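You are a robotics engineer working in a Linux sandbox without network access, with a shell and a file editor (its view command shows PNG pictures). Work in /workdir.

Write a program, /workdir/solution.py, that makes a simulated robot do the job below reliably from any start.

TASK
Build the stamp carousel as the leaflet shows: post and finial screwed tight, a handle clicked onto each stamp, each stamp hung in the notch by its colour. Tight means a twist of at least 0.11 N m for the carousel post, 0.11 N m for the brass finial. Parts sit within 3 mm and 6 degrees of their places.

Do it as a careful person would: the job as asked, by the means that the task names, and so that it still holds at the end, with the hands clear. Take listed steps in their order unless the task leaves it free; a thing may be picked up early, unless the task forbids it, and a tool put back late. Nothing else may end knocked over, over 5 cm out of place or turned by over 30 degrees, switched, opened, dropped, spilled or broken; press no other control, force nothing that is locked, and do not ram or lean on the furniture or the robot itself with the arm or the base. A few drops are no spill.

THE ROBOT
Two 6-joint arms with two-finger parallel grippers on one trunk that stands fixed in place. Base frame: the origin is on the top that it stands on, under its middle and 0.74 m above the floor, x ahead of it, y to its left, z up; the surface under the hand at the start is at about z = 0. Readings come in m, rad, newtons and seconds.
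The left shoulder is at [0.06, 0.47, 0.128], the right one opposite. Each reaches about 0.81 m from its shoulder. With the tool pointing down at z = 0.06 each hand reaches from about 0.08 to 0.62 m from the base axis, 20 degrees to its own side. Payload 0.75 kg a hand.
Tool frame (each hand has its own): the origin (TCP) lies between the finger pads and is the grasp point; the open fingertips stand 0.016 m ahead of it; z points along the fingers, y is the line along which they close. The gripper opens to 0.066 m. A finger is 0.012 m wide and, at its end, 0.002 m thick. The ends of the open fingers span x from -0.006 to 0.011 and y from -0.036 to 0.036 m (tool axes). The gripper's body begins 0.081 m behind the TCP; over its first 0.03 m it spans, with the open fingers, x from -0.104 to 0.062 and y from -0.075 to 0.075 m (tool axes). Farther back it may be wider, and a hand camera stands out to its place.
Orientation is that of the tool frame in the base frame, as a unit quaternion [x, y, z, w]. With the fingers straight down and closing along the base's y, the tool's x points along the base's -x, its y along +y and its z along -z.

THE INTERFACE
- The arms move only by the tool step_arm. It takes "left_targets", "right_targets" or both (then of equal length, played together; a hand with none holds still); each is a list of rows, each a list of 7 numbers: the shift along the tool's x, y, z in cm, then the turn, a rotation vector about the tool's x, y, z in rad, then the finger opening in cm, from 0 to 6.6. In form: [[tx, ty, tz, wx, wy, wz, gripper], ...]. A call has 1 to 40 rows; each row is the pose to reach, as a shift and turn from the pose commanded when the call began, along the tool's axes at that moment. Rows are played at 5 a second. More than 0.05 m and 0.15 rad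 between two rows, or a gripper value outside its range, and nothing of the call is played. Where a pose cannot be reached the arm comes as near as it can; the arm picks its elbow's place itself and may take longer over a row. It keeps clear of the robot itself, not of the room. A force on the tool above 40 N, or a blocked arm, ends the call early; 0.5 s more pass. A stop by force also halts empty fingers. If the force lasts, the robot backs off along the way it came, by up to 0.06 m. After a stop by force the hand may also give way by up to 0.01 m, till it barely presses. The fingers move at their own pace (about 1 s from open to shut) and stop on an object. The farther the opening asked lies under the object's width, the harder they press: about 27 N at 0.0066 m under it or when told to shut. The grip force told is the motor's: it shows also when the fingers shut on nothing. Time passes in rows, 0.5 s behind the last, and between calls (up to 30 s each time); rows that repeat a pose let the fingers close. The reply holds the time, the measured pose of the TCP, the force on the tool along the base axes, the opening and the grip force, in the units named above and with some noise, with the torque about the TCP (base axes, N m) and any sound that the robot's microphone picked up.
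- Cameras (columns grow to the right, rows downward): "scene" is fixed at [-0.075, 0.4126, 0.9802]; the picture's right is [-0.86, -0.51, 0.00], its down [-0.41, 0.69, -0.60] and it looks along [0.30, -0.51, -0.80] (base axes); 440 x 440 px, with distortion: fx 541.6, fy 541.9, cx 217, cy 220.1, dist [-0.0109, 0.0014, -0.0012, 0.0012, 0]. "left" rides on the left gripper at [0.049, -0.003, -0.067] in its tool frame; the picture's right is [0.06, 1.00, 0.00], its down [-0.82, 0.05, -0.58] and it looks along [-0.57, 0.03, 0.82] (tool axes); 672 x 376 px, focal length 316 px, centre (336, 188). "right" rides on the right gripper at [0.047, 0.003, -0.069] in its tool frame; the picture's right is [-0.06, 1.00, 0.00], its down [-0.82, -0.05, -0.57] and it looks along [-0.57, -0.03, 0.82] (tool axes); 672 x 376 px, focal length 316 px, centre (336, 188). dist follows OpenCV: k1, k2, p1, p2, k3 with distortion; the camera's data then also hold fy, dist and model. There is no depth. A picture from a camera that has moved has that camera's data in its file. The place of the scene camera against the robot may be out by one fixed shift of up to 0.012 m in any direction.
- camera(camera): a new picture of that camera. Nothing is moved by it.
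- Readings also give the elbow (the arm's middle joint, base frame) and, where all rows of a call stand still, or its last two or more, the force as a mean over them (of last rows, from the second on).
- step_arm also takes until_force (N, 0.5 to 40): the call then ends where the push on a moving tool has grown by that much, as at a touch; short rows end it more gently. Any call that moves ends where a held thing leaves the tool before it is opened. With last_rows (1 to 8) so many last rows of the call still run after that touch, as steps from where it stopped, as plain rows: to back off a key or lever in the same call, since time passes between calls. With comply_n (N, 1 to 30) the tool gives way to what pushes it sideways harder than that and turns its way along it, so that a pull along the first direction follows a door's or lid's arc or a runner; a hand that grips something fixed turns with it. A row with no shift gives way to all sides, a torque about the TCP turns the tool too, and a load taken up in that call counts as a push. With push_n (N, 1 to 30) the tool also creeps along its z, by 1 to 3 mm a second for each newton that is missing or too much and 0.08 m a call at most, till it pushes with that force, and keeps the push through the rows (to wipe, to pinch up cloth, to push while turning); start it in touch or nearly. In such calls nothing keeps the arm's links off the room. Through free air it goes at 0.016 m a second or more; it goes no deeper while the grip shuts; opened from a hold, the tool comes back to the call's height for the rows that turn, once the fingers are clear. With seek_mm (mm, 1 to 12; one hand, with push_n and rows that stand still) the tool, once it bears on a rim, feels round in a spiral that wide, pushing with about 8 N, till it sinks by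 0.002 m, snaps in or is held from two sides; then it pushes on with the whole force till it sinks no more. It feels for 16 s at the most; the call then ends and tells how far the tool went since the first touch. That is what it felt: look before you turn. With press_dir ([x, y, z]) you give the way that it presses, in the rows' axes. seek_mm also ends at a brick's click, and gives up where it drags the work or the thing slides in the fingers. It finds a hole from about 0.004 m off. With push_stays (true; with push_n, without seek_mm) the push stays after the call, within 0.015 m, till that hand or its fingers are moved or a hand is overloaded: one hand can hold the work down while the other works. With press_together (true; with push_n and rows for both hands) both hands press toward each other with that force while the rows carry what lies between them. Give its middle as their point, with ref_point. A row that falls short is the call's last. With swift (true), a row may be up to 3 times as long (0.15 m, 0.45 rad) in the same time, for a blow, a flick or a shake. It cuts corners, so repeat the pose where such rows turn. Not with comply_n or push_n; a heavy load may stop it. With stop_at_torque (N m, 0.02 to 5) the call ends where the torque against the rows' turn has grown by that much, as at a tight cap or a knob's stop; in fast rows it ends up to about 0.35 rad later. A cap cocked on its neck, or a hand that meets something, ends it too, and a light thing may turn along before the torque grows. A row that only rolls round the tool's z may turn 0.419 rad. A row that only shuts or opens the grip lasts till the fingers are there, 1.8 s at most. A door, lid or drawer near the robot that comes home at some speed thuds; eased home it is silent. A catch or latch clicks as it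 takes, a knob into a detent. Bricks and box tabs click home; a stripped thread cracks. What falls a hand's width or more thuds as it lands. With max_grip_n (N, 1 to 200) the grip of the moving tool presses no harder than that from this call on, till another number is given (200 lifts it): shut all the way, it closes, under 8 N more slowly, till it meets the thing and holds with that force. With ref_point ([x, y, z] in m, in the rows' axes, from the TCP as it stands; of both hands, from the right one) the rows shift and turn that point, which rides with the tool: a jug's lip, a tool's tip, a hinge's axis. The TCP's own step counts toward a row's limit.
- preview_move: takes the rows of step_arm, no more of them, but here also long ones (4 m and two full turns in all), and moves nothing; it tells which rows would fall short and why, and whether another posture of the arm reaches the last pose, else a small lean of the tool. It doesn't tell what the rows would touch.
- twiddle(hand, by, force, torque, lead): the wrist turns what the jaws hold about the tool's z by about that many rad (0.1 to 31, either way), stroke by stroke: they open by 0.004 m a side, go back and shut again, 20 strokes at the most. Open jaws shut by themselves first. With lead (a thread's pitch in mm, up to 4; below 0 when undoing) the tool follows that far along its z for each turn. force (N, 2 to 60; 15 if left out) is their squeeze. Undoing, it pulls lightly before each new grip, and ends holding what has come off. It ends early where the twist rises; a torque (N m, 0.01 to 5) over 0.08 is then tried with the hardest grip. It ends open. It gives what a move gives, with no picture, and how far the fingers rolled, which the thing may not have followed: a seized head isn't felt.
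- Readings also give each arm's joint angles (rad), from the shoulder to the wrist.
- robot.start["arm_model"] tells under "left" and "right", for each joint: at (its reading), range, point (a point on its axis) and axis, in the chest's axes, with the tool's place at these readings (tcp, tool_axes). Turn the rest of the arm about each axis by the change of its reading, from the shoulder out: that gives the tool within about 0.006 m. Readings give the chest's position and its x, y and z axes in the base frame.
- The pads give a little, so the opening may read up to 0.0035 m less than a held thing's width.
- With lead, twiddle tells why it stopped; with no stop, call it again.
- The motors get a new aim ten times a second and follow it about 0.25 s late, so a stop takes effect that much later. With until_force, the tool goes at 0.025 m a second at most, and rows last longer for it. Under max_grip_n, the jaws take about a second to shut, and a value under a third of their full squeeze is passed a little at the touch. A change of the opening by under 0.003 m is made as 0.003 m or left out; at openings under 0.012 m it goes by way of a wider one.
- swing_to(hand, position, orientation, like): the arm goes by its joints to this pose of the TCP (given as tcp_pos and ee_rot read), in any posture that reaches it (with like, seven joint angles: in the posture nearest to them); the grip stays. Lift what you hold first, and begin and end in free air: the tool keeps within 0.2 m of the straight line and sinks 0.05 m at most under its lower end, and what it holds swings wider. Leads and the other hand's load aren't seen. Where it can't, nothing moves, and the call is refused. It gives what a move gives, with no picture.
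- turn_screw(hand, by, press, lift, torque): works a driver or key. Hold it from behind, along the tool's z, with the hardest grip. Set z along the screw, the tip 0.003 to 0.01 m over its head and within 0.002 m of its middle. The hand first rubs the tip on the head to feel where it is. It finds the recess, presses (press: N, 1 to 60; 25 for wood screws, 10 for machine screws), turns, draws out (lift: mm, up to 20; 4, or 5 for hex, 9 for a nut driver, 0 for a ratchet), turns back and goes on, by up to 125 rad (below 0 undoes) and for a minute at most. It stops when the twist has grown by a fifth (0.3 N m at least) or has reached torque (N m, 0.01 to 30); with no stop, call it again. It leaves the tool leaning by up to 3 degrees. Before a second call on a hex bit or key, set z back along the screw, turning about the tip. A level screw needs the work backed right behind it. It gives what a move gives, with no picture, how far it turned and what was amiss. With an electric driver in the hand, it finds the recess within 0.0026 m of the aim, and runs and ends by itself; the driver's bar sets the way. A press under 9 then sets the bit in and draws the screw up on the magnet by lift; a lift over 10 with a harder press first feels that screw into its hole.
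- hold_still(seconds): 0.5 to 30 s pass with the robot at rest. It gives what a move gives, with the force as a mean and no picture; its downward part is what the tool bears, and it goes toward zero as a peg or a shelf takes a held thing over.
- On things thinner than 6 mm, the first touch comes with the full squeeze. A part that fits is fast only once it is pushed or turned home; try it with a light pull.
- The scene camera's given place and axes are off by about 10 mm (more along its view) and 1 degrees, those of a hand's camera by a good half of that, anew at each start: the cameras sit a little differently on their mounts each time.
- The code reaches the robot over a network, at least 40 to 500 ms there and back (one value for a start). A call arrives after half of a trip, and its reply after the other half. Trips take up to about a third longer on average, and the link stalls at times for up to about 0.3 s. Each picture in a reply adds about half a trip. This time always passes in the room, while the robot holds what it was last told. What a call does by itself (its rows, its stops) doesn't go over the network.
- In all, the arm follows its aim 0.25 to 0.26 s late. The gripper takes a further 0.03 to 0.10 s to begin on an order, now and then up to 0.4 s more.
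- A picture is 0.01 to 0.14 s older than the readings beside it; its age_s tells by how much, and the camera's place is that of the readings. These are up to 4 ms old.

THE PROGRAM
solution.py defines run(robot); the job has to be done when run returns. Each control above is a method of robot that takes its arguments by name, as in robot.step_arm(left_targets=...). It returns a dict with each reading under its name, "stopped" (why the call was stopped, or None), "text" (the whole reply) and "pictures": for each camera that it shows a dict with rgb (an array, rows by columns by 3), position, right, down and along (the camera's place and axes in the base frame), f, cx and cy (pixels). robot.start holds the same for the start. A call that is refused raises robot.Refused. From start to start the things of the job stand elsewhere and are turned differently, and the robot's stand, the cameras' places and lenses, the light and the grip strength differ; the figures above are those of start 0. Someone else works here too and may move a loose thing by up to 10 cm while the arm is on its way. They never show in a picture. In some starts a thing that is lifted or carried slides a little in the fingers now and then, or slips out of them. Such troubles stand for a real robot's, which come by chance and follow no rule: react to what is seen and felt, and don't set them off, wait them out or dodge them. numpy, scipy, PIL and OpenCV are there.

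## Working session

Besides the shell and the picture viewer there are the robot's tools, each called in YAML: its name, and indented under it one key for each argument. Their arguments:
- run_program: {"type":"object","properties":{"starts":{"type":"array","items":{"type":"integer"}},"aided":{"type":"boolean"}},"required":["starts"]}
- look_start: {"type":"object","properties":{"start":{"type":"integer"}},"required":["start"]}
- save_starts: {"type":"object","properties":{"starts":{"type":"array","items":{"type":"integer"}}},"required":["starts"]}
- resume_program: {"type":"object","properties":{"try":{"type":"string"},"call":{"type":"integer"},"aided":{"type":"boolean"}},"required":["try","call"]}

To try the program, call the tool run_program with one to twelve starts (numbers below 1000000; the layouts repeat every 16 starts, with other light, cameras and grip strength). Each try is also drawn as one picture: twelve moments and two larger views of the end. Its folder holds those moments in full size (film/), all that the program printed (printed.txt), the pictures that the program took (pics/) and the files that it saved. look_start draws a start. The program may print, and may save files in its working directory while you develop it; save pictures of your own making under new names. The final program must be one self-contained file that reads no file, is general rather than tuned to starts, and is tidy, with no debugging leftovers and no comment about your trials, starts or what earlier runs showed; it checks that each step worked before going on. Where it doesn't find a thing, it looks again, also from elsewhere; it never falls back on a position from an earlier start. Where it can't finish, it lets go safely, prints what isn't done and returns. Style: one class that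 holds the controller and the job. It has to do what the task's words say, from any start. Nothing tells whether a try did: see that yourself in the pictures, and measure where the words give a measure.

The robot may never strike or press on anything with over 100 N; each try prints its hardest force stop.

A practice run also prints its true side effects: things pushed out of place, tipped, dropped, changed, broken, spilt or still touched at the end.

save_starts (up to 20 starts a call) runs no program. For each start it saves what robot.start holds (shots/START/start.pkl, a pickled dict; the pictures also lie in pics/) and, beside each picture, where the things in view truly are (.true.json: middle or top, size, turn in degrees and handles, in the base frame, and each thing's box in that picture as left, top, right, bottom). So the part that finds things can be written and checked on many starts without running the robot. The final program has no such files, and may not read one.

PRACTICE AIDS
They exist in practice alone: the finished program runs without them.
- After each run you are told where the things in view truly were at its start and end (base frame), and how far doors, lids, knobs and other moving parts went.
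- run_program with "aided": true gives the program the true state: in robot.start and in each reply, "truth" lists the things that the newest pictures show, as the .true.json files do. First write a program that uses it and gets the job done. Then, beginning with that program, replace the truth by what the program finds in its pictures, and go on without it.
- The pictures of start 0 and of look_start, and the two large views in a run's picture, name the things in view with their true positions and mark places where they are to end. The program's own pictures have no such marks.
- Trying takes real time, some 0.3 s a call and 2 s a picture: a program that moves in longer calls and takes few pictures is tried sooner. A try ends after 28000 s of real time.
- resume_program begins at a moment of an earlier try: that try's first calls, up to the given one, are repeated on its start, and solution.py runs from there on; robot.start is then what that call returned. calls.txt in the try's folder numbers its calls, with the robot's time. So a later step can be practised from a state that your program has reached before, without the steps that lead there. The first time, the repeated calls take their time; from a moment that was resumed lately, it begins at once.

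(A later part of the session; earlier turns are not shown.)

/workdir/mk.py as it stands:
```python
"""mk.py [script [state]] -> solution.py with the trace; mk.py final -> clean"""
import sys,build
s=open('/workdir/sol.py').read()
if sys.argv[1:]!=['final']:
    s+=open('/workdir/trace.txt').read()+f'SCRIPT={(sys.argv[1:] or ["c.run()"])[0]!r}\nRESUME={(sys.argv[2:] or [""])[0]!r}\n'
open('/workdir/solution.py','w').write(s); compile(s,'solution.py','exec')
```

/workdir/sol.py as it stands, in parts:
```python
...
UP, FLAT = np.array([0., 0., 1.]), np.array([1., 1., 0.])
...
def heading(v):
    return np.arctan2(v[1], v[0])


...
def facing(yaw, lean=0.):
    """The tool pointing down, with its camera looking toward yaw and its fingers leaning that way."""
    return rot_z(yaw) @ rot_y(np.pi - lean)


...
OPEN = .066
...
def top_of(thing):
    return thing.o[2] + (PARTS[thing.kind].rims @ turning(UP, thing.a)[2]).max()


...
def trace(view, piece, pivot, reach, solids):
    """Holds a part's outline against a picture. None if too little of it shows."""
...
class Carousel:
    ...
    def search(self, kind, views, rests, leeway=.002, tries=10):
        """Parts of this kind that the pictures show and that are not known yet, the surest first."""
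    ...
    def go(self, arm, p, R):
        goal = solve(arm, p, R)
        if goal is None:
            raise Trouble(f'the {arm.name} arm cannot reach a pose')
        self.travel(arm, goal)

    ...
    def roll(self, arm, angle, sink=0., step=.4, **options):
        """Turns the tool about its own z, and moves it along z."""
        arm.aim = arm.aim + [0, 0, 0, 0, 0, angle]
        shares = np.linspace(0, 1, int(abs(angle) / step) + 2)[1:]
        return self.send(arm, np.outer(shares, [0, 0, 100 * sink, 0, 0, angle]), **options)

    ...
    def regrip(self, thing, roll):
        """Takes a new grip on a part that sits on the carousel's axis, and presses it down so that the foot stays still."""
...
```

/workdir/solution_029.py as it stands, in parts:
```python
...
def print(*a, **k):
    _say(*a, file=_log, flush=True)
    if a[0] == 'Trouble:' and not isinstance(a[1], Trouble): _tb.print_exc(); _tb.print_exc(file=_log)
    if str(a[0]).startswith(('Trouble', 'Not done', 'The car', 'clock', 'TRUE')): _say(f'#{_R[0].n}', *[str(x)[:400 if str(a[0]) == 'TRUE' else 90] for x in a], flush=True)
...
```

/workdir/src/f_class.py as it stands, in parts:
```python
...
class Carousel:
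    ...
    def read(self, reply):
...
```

View /workdir/v/m.png

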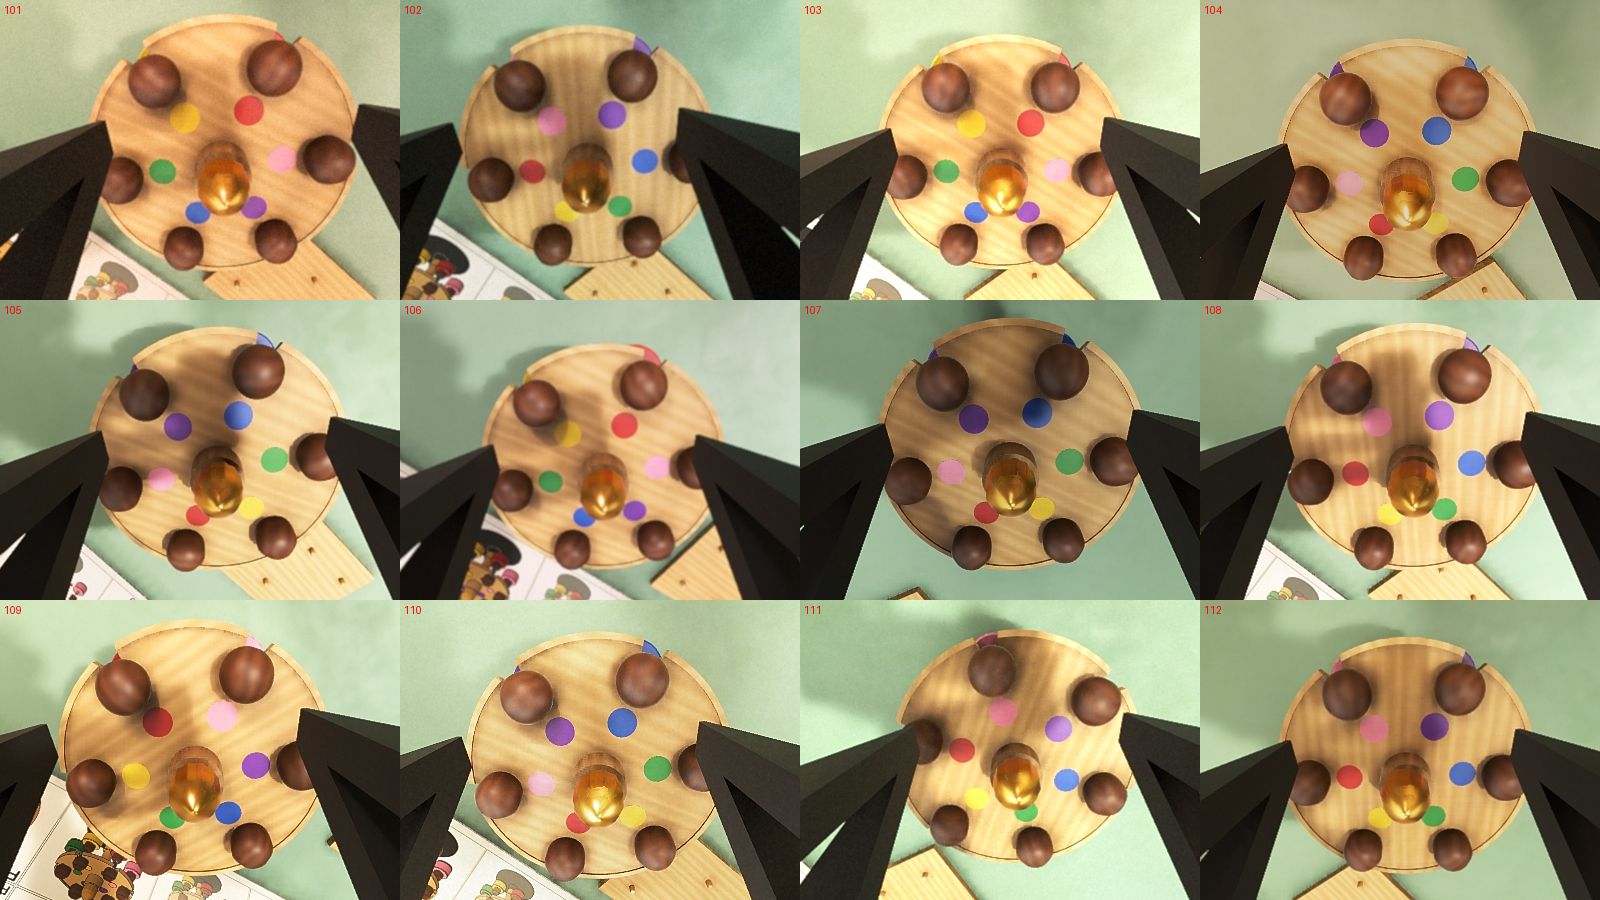

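View /workdir/v/m2.png

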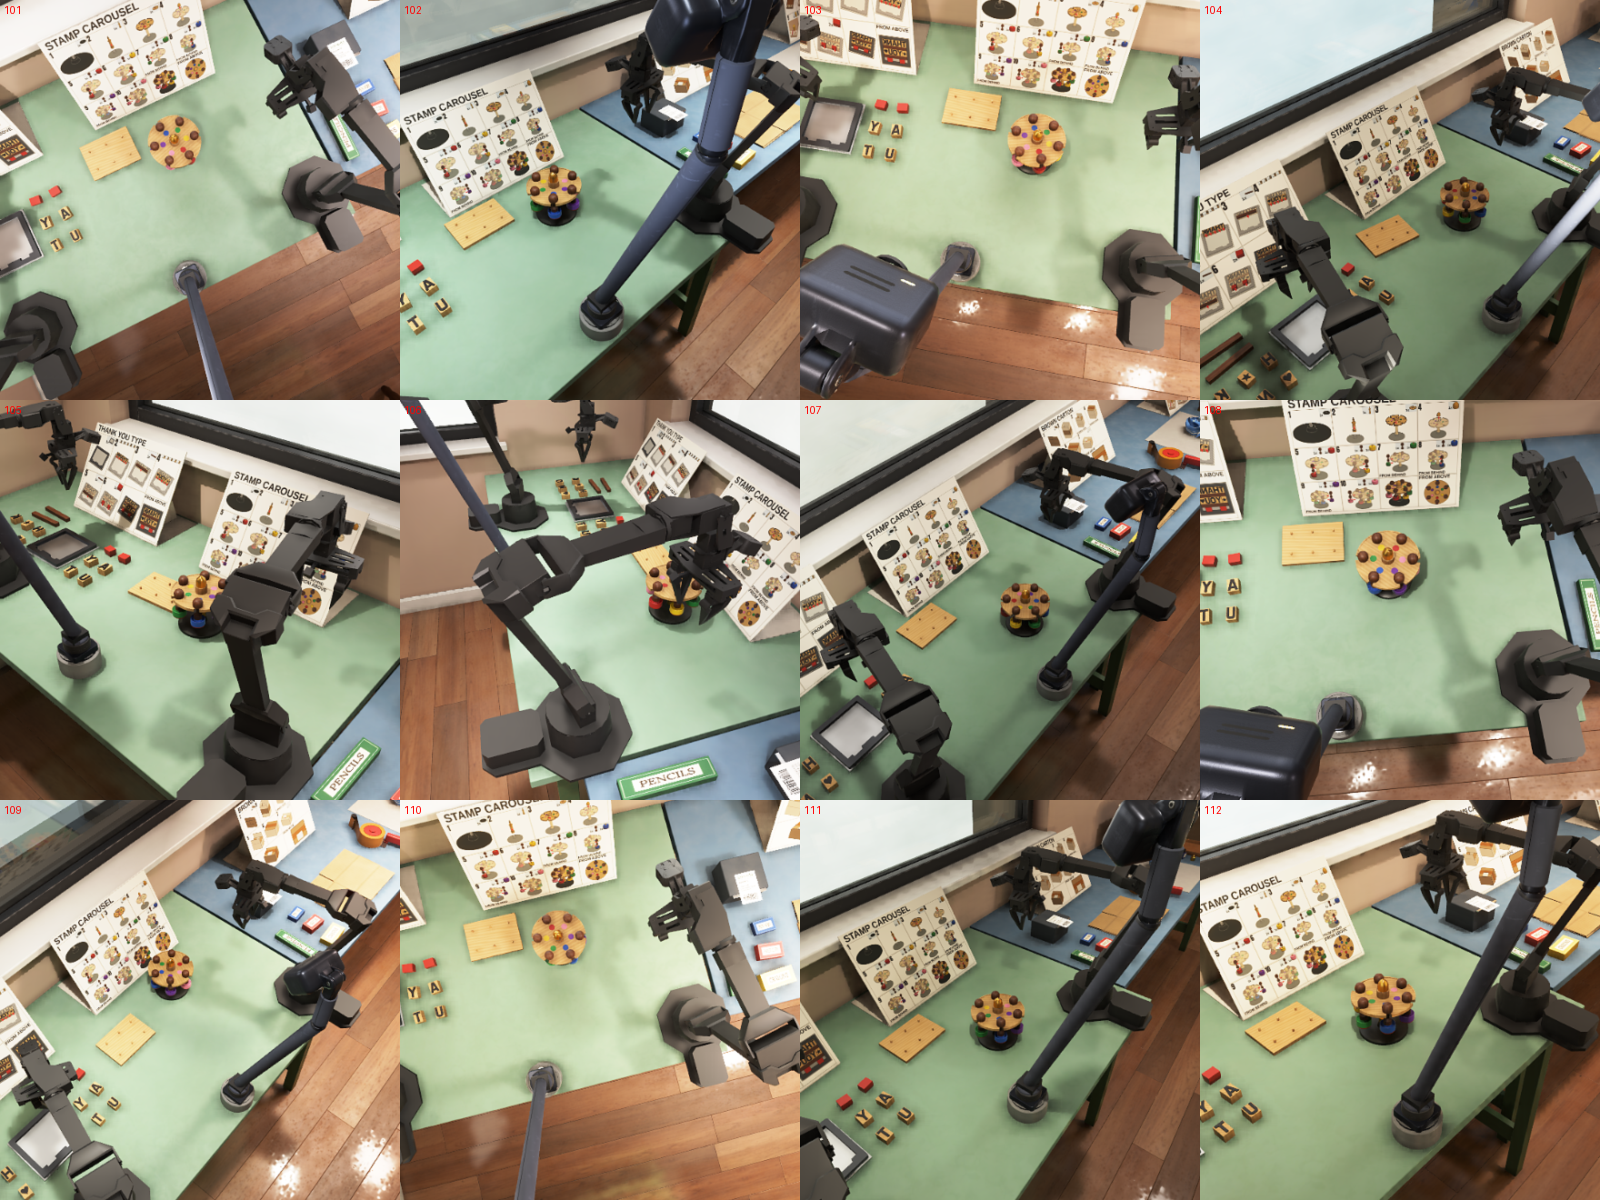

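```bash
cd /workdir && cat trace.txt | cut -c1-220; ls runs/041_start97 | head -30 | tr '\n' ' '; for r in 88 89 90 91 92 93 94 95 96 97 98 100; do echo "$r $(grep -nE 'tighten' runs/041_start$r/trace.log | sed 's/^[0-9]*: *//' | cut -c1-60 | tr '\n' '|')"; done
```

```text
# ======== development trace (not part of the final program)
import pickle as _pk, time as _tm, traceback as _tb
_log = open('trace.log', 'w'); _say = print
def print(*a, **k):
    _say(*a, file=_log, flush=True)
    if a[0] == 'Trouble:' and not isinstance(a[1], Trouble): _tb.print_exc(); _tb.print_exc(file=_log)
    if str(a[0]).startswith(('Trouble', 'Not done', 'The car', 'clock', 'TRUE')): _say(f'#{_R[0].n}', *[str(x)[:400 if str(a[0]) == 'TRUE' else 90] for x in a], flush=True)
_R = []
np.set_printoptions(precision=1, suppress=True, linewidth=250, sign=' ')
class _Rec:
    def __init__(s, robot):
        s.r = robot; s.start = robot.start; s.Refused = robot.Refused; s.f = open('log.pkl', 'wb'); s.n = 0; s.truth = []; s.dump('start', {}, robot.start); _R.append(s)
    def dump(s, n, k, r):
        r = dict(r); pics = {}
        for key, p in (r.get('pictures') or {}).items():
            p = dict(p); p['png'] = cv2.imencode('.png', p.pop('rgb')[:, :, ::-1])[1].tobytes(); pics[key] = p
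        r['pictures'] = pics; _pk.dump((n, k, r), s.f); s.f.flush()
    def __getattr__(s, name):
        def call(**kw):
            s.n += 1; r = getattr(s.r, name)(**kw); s.dump(name, kw, r); s.truth = r.get('truth') or s.truth
            if name != 'camera':
                t = r['text'].split('chest axes')[-1].split('\n')[1:] + [l for l in r['text'].split('\n') if 'out of reach' in l]; t = [l for l in t if not l.startswith('truth') and not l.startswith('stops so far')]
                if t: print(f'      #{s.n} TEXT', ' / '.join(t)[:330])
            return r
        return call
_depth = [0]
def _t(x):
    if isinstance(x, np.ndarray): return str(x * 1e3) if x.shape == (3,) else ''
    if isinstance(x, (float, np.floating)): return f'{x * 1e3:.1f}'
    if isinstance(x, list): return '[' + ','.join(_t(y) for y in x) + ']'
    if hasattr(x, 'image'): return ''
    if hasattr(x, 'shoulder'): return x.name[0].upper()
    if hasattr(x, 'hold'): return f'{x.arm.name[0].upper()} {_t(x.place)} lean{np.degrees(x.hold.lean):.0f} skew{x.hold.skew} price{x.hold.price:.1f} c{x.cost:.1f} open{x.opening * 1e3:.0f}'
    if hasattr(x, 'kind'): return f'{x.kind}{x.o * 1e3}' + (f'a{x.a * 100}' if x.a[2] < .9995 else '') + (f's{x.score:.2f}/{x.shown:.1f}' if hasattr(x, 'score') else '')
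    return '' if x is None else str(x)
def _wrap(name, before, after=None):
    f = getattr(Carousel, name)
    def g(self, *a, **k):
        head = lambda: f"{'  ' * _depth[0]}#{self.robot.n} t{self.reply['clock']:.0f} {name} " + ' '.join(_t(x) for x in a)
        if before:
            print(head(), flush=True)
        _depth[0] += 1
        try: r = f(self, *a, **k)
        finally: _depth[0] -= 1
        if after: print(head(), '->', after(self, a, r), flush=True)
        return r
    setattr(Carousel, name, g)
def _ckpt(name):
    f = getattr(Carousel, name)
    def g(self, *a):
        _pk.dump({k: v for k, v in vars(self).items() if k != 'robot'}, open(f'state{self.robot.n:04d}.pkl', 'wb')); return f(self, *a)
    setattr(Carousel, name, g)
_res = lambda c, a, r: _t(r)
for _n in 'survey clear_foot screw_on put_wheel_on make_stamp hang add_stamp free_hands review click screw tighten insert thread_wheel slide_in relocate place_held wiggle let_go pick inspect forget check_seat'.split(): _
for _n in 'spot lower settle release'.split(): _wrap(_n, False, _res)
_wrap('measure_hold', False, lambda c, a, r: f'{_t(r)} in hand {(a[0].arm.held.o + a[0].arm.held.a * PARTS[r.kind].grasp[0]) * 1e3} w{a[0].arm.width * 1e3:.1f} {"" if a[0].arm.held.seen else "UNSEEN"}')
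_wrap('put', False, lambda c, a, r: '')
def _true(c):
    T = c.robot.truth; w = [t for t in T if 'wheel' in t['name']]; out = []
    for k, colour in enumerate(COLOURS):
        for t in T:
            if w and t['name'] == colour + ' stamp block' and t['centre'][2] > .04:
                d = (np.subtract(t['centre'], w[0]['centre'])) @ rot_z(np.radians(w[0]['yaw'] - 90 + 60 * k)) * 1e3
                out.append(f"{colour[:3]} r{d[0]:.0f} t{d[1]:.0f} z{d[2]:.0f} tilt{t.get('tilt')}")
    return '; '.join(out)
_wrap('check_notches', False, lambda c, a, r: f'yaw {np.degrees(c.wheel_yaw):.1f} ' + ' '.join(f"{h.block.kind[:3]}:{int(h.done)}" + (f"{_t(Record(kind='', o=(core_of(f) - core_of(h)) * FLAT, a=f.a, score=f.score, shown=
_wrap('roll', False, lambda c, a, r: f"q5 {a[0].q[5]:.2f} tq {c.reply['right_torque'][2]} {true_chain(a[0], a[0].q).p * 1e3} F{c.reply['right_contact_force']} w{a[0].width * 1e3:.1f}")
_wrap('press', False, lambda c, a, r: f"{true_chain(a[0], a[0].q).p * 1e3} F{c.reply[a[0].name + '_contact_force']}")
for _n in 'screw_on put_wheel_on inspect make_stamp hang click free_hands'.split(): _ckpt(_n)
def run(robot):
    c = Carousel.__new__(Carousel) if RESUME else Carousel(_Rec(robot)); t0 = _tm.process_time()
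    if RESUME: c.robot = _Rec(robot)
    try:
        if RESUME:
            vars(c).update(_pk.load(open(RESUME, 'rb'))); [vars(a).setdefault('balance', white_balance(0)) for a in c.arms]; c.read(robot.start)
        exec(SCRIPT)
    except Exception: _tb.print_exc(); _tb.print_exc(file=_log)
    if robot.start.get('truth'): c.robot.camera(camera='scene'); print('TRUE', _true(c))
    print('clock', c.reply['clock'], 'cpu', round(_tm.process_time() - t0), 'calls', c.robot.n)
calls.txt film film.png log.pkl pics printed.txt solution.py state0034.pkl state0108.pkl state0139.pkl state0229.pkl state0235.pkl state0272.pkl state0286.pkl state0312.pkl state0314.pkl state0350.pkl state0408.pkl state0421.pkl state0445.pkl state0506.pkl state0518.pkl state0549.pkl state0607.pkl state0619.pkl state0642.pkl state0712.pkl state0723.pkl state0746.pkl state0800.pkl 88 #107 t158 tighten post[ 310.1 -252.7   31.2]|#247 t339 tighten finial[ 308.5 -251.1  126.5]|
89 #120 t181 tighten post[ 298.3 -112.4   31.2]|#253 t358 tighten finial[ 297.5 -111.7  126.5]|#270 t377 tighten finial[ 297.7 -111.5  126.5]|
90 #106 t156 tighten post[ 392.3 -183.2   31.2]|#243 t324 tighten finial[ 393.2 -182.1  126.5]|
91 #93 t135 tighten post[ 216.  -148.4   31.2]|#236 t307 tighten finial[ 215.8 -147.   126.5]|
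92 #88 t164 tighten post[ 339.2 -134.5   31.2]|#222 t380 tighten finial[ 339.7 -133.2  126.5]|
93 #89 t146 tighten post[ 431.3 -186.4   31.2]|#221 t333 tighten finial[ 429.7 -186.1  126.5]|
94 #109 t180 tighten post[ 379.1 -141.7   31.2]|#250 t374 tighten finial[ 378.8 -141.6  126.5]|
95 #130 t179 tighten post[ 204.5 -155.3   31.2]|#308 t408 tighten finial[ 203.5 -155.9  126.5]|
96 #93 t150 tighten post[ 267.8 -175.4   31.2]|#216 t326 tighten finial[ 267.4 -175.   126.5]|
97 #92 t157 tighten post[ 344.  -209.6   31.2]|#209 t339 tighten finial[ 342.9 -208.3  126.5]|
98 #91 t127 tighten post[ 422.8 -230.5   31.2]|#215 t280 tighten finial[ 423.7 -230.8  126.5]|
100 #86 t139 tighten post[ 250.4 -158.6   31.2]|#212 t312 tighten finial[ 250.2 -158.7  126.5]|
```

```bash
cd /workdir && python3 - <<'EOF'
import re,glob
for r in (88,89,90,91,92,93,94,95,96,97,98,100):
    L=open(f'runs/041_start{r}/trace.log').read().split('\n'); out=[];cur=None;free=[]
    for l in L:
        if ' screw ' in l: free=[]; cur=None
        if ' tighten ' in l: cur=[]; out.append((l.split('tighten ')[1][:4],cur,free[:]))
        m=re.search(r'roll R (-?[\d.]+).* tq (-?[\d.]+)',l)
        if m and float(m[1])>0:
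            (cur if cur is not None and float(m[1])<=101 else free).append(float(m[2]))
    print(r,' | '.join(f"{k} free{min(f[:-1] or [0]):.2f}..{max(f[:-1] or [0]):.2f} -> {c[-5:]}" for k,c,f in out))
EOF
sed -n '/#92 t157 tighten/,/#10[0-9].*release/p' runs/041_start97/trace.log | cut -c1-150
```

```text
88 post free0.00..0.07 -> [0.22, 0.19, 0.22, 0.19, 0.34] | fini free0.01..0.09 -> [-0.01, 0.09, 0.36, 0.5]
89 post free0.02..0.05 -> [0.14, 0.15, 0.19, 0.22, 0.3] | fini free0.01..0.07 -> [0.24, 0.24, 0.19, 0.15, 0.01] | fini free0.01..0.17 -> [0.36, 0.39]
90 post free0.01..0.03 -> [0.16, 0.18, 0.2, 0.25] | fini free-0.01..0.04 -> [0.24, 0.18, 0.24, 0.23, 0.43]
91 post free0.00..0.04 -> [0.15, 0.21, 0.32] | fini free-0.01..0.04 -> [0.32, 0.41]
92 post free0.02..0.03 -> [0.22, 0.17, 0.19, 0.23, 0.32] | fini free0.00..0.10 -> [0.21, 0.2, 0.19, 0.21, 0.28]
93 post free0.00..0.06 -> [0.12, 0.15, 0.2, 0.22, 0.28] | fini free-0.01..0.04 -> [0.14, 0.23, 0.21, 0.34]
94 post free0.03..0.06 -> [0.22, 0.2, 0.2, 0.36] | fini free0.01..0.08 -> [0.14, 0.17, 0.2, 0.22, 0.31]
95 post free0.01..0.07 -> [0.18, 0.21, 0.19, 0.22, 0.34] | fini free0.00..0.04 -> [0.28, 0.25]
96 post free0.00..0.05 -> [0.2, 0.2, 0.21, 0.18, 0.29] | fini free0.00..0.06 -> [0.17, 0.16, 0.15, 0.25]
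97 post free-0.02..0.03 -> [0.25, 0.24, 0.26] | fini free-0.02..0.04 -> [0.05, 0.05, 0.09, 0.23, 0.32]
98 post free0.01..0.04 -> [0.15, 0.16, 0.18, 0.21, 0.38] | fini free0.02..0.05 -> [0.09, 0.34, 0.36]
100 post free-0.02..0.04 -> [0.18, 0.19, 0.23, 0.29] | fini free-0.01..0.05 -> [0.22, 0.26]
    #92 t157 tighten post[ 344.  -209.6   31.2]
      #95 t161 roll R -849.0 -> q5 0.51 tq 0.0 [ 345.  -209.3   78.5] F[-0.5, -0.3, 0.8] w35.4
      #96 t161 spot  foot[ 344.  -209.6    0. ] -> foot[ 344.2 -209.2    0.3]s1.00/0.2
      #97 t162 settle R [ 345.2 -209.    88. ]  1.5 -> [ 0.4  1.3  0.4]
      #100 t166 roll R 100.0 -> q5 0.55 tq 0.25 [ 346.  -208.2   87.9] F[-0.5, -1.3, 9.3] w20.8
      #101 t168 roll R 60.0 -> q5 0.61 tq 0.24 [ 345.6 -208.6   87.4] F[-1.0, -1.7, 8.5] w20.8
      #102 t169 roll R 60.0 -> q5 0.67 tq 0.26 [ 345.7 -208.6   87.4] F[-0.9, -0.9, 6.6] w20.8
    #105 t172 press R 0 -> [ 345.4 -208.1   85. ] F[-1.3, -1.1, -0.3]
  #107 t176 release R 50.0 post[ 344.  -209.6   26. ] -> post[ 344.  -209.6   26. ]
```

```bash
cd /workdir && cat > /tmp/undo.txt <<'EOF'
thing = c.finial if c.finial.done else c.post
arm = c.right
arm.opening = OPEN
c.go(arm, thing.o * FLAT + UP * (top_of(thing) + .035), facing(heading(thing.o - arm.shoulder)))
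c.regrip(thing, .5)
out = []
for k in range(16):
    c.roll(arm, -.04, step=.03)
    tq = c.reply['right_torque'][2]
    c.robot.camera(camera='right')
    yaws = {}
    for t in c.robot.truth:
        yaws[t['name'].split()[-1]] = t['yaw']
    out.append(f"{tq:.2f}/{yaws.get(thing.kind)}/{yaws.get('foot')}")
_say('UNDO', thing.kind, 'torque/part/foot', ' '.join(out))
EOF
ls runs/041_start96/state0[12]*.pkl runs/041_start100/state0[12]*.pkl | tr '\n' ' '; python3 mk.py "$(cat /tmp/undo.txt)" /workdir/runs/041_start97/state0108.pkl
```

```text
runs/041_start100/state0103.pkl runs/041_start100/state0136.pkl runs/041_start100/state0228.pkl runs/041_start100/state0234.pkl runs/041_start100/state0289.pkl runs/041_start96/state0111.pkl runs/041_start96/state0141.pkl runs/041_start96/state0234.pkl runs/041_start96/state0240.pkl runs/041_start96/state0280.pkl runs/041_start96/state0293.pkl 
```

resume_program:
  try: "041_start97"
  call: 108
  aided: true

```text
start 97: the program ran to its end; ended at 216 s after 41 calls; force stops 0; side effects: carousel post is still touched; picture: runs/043_start97/film.png
truly, at the start (base frame, m): carousel foot middle [0.341, -0.211, 0.019], turned -11.0 degrees; carousel wheel middle [0.392, -0.445, 0.012], turned -170.0 degrees; red stamp block middle [0.185, -0.231, 0.015], turned -75.0 degrees; yellow stamp block middle [0.228, 0.069, 0.015], turned 19.0 degrees; green stamp block middle [0.315, 0.077, 0.015], turned 34.0 degrees; blue stamp block middle [0.602, 0.069, 0.015], turned 142.0 degrees; purple stamp block middle [0.203, -0.052, 0.015], turned 68.0 degrees; pink stamp block middle [0.265, -0.103, 0.015], turned 86.0 degrees; carousel post middle [0.254, -0.358, 0.053], turned 59.0 degrees; brass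 finial middle [0.201, -0.319, 0.014], turned -26.0 degrees; stamp handle middle [0.351, 0.085, 0.012], turned -28.0 degrees; stamp handle middle [0.366, -0.025, 0.012], turned -18.0 degrees; stamp handle middle [0.421, -0.105, 0.011], turned -82.0 degrees; stamp handle middle [0.48, 0.06, 0.038], turned 90.0 degrees; stamp handle middle [0.48, 0.005, 0.038], turned 90.0 degrees; stamp handle middle [0.516, -0.076, 0.011], turned -28.0 degrees
truly, at the end (base frame, m): carousel foot middle [0.341, -0.21, 0.019], turned 0.0 degrees; carousel wheel middle [0.392, -0.445, 0.012], turned -170.0 degrees; red stamp block middle [0.185, -0.231, 0.015], turned -75.0 degrees; yellow stamp block middle [0.228, 0.069, 0.015], turned 19.0 degrees; green stamp block middle [0.315, 0.077, 0.015], turned 34.0 degrees; blue stamp block middle [0.602, 0.069, 0.015], turned 142.0 degrees; purple stamp block middle [0.203, -0.052, 0.015], turned 68.0 degrees; pink stamp block middle [0.265, -0.103, 0.015], turned 86.0 degrees; carousel post middle [0.341, -0.21, 0.079], turned 106.0 degrees; brass finial middle [0.201, -0.319, 0.014], turned -26.0 degrees; stamp handle middle [0.351, 0.085, 0.012], turned -28.0 degrees; stamp handle middle [0.366, -0.025, 0.012], turned -18.0 degrees; stamp handle middle [0.421, -0.105, 0.011], turned -82.0 degrees; stamp handle middle [0.48, 0.06, 0.038], turned 90.0 degrees; stamp handle middle [0.48, 0.005, 0.038], turned 90.0 degrees; stamp handle middle [0.516, -0.076, 0.011], turned -28.0 degrees
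UNDO post torque/part/foot -0.21/73.0/0.0 -0.18/74.0/0.0 -0.23/76.0/0.0 -0.20/78.0/0.0 -0.20/80.0/0.0 -0.17/82.0/0.0 -0.14/85.0/0.0 -0.18/87.0/0.0 -0.16/90.0/0.0 -0.10/92.0/0.0 -0.05/94.0/0.0 -0.03/97.0/0.0 -0.06/99.0/0.0 -0.08/102.0/0.0 -0.02/104.0/0.0 -0.05/106.0/0.0
#41 TRUE 
#41 clock 214.5 cpu 1 calls 41
```

```bash
cd /workdir && python3 mk.py "$(cat /tmp/undo.txt)" /workdir/runs/041_start96/state0234.pkl
```

```text
(no output)
```

resume_program:
  try: "041_start96"
  call: 234
  aided: true

```text
start 96: the program ran to its end; ended at 380 s after 41 calls; force stops 0; side effects: carousel finial is still touched; picture: runs/044_start96/film.png
truly, at the start (base frame, m): carousel foot middle [0.264, -0.175, 0.019], turned 45.0 degrees; carousel wheel middle [0.423, -0.415, 0.012], turned 5.0 degrees; yellow stamp block middle [0.277, 0.068, 0.015], turned -104.0 degrees; green stamp block middle [0.165, -0.31, 0.015], turned 109.0 degrees; blue stamp block middle [0.198, 0.078, 0.015], turned -26.0 degrees; purple stamp block middle [0.199, 0.152, 0.015], turned -133.0 degrees; pink stamp block middle [0.455, 0.105, 0.015], turned -94.0 degrees; carousel post middle [0.259, -0.339, 0.053], turned 105.0 degrees; brass finial middle [0.289, -0.423, 0.014], turned -102.0 degrees; stamp handle middle [0.418, 0.02, 0.022], turned 13.0 degrees; stamp handle middle [0.356, 0.0, 0.012], turned 159.0 degrees; stamp handle middle [0.415, -0.115, 0.012], turned -99.0 degrees; stamp handle middle [0.544, 0.076, 0.011], turned 159.0 degrees; stamp handle middle [0.465, -0.011, 0.038], turned 90.0 degrees; stamp handle middle [0.48, -0.158, 0.011], turned -60.0 degrees; peg board middle [0.435, -0.011, 0.009], turned -90.0 degrees
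truly, at the end (base frame, m): carousel foot middle [0.263, -0.174, 0.019], turned 43.0 degrees; carousel wheel middle [0.264, -0.174, 0.108], turned 53.0 degrees; yellow stamp block middle [0.277, 0.068, 0.015], turned -104.0 degrees; green stamp block middle [0.165, -0.31, 0.015], turned 109.0 degrees; purple stamp block middle [0.199, 0.152, 0.015], turned -133.0 degrees; pink stamp block middle [0.455, 0.105, 0.015], turned -94.0 degrees; brass finial middle [0.264, -0.174, 0.134], turned 136.0 degrees; stamp handle middle [0.418, 0.02, 0.022], turned 13.0 degrees; stamp handle middle [0.356, 0.0, 0.012], turned 159.0 degrees; stamp handle middle [0.415, -0.115, 0.012], turned -99.0 degrees; stamp handle middle [0.544, 0.076, 0.011], turned 159.0 degrees; stamp handle middle [0.465, -0.011, 0.038], turned 90.0 degrees; stamp handle middle [0.48, -0.158, 0.011], turned -60.0 degrees; iron chase middle [0.332, 0.405, 0.009], turned -90.0 degrees; letter t block middle [0.265, 0.27, 0.012], turned -86.0 degrees; letter y block middle [0.34, 0.27, 0.012], turned -93.0 degrees
UNDO finial torque/part/foot -0.25/101.0/43.0 -0.20/103.0/43.0 -0.19/106.0/43.0 -0.16/108.0/43.0 -0.17/110.0/43.0 -0.14/113.0/43.0 -0.15/115.0/43.0 -0.10/118.0/43.0 -0.09/120.0/43.0 -0.07/122.0/43.0 -0.09/125.0/43.0 -0.02/127.0/43.0 -0.02/130.0/43.0 -0.05/132.0/43.0 -0.04/134.0/43.0 -0.06/136.0/43.0
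#41 TRUE 
#41 clock 379.4 cpu 1 calls 41
```

```bash
cd /workdir && python3 mk.py "c.patience = 14; c.run()" && df -h /workdir | tail -1
```

```text
/dev/vda        252G   22G   60G  27% /
```

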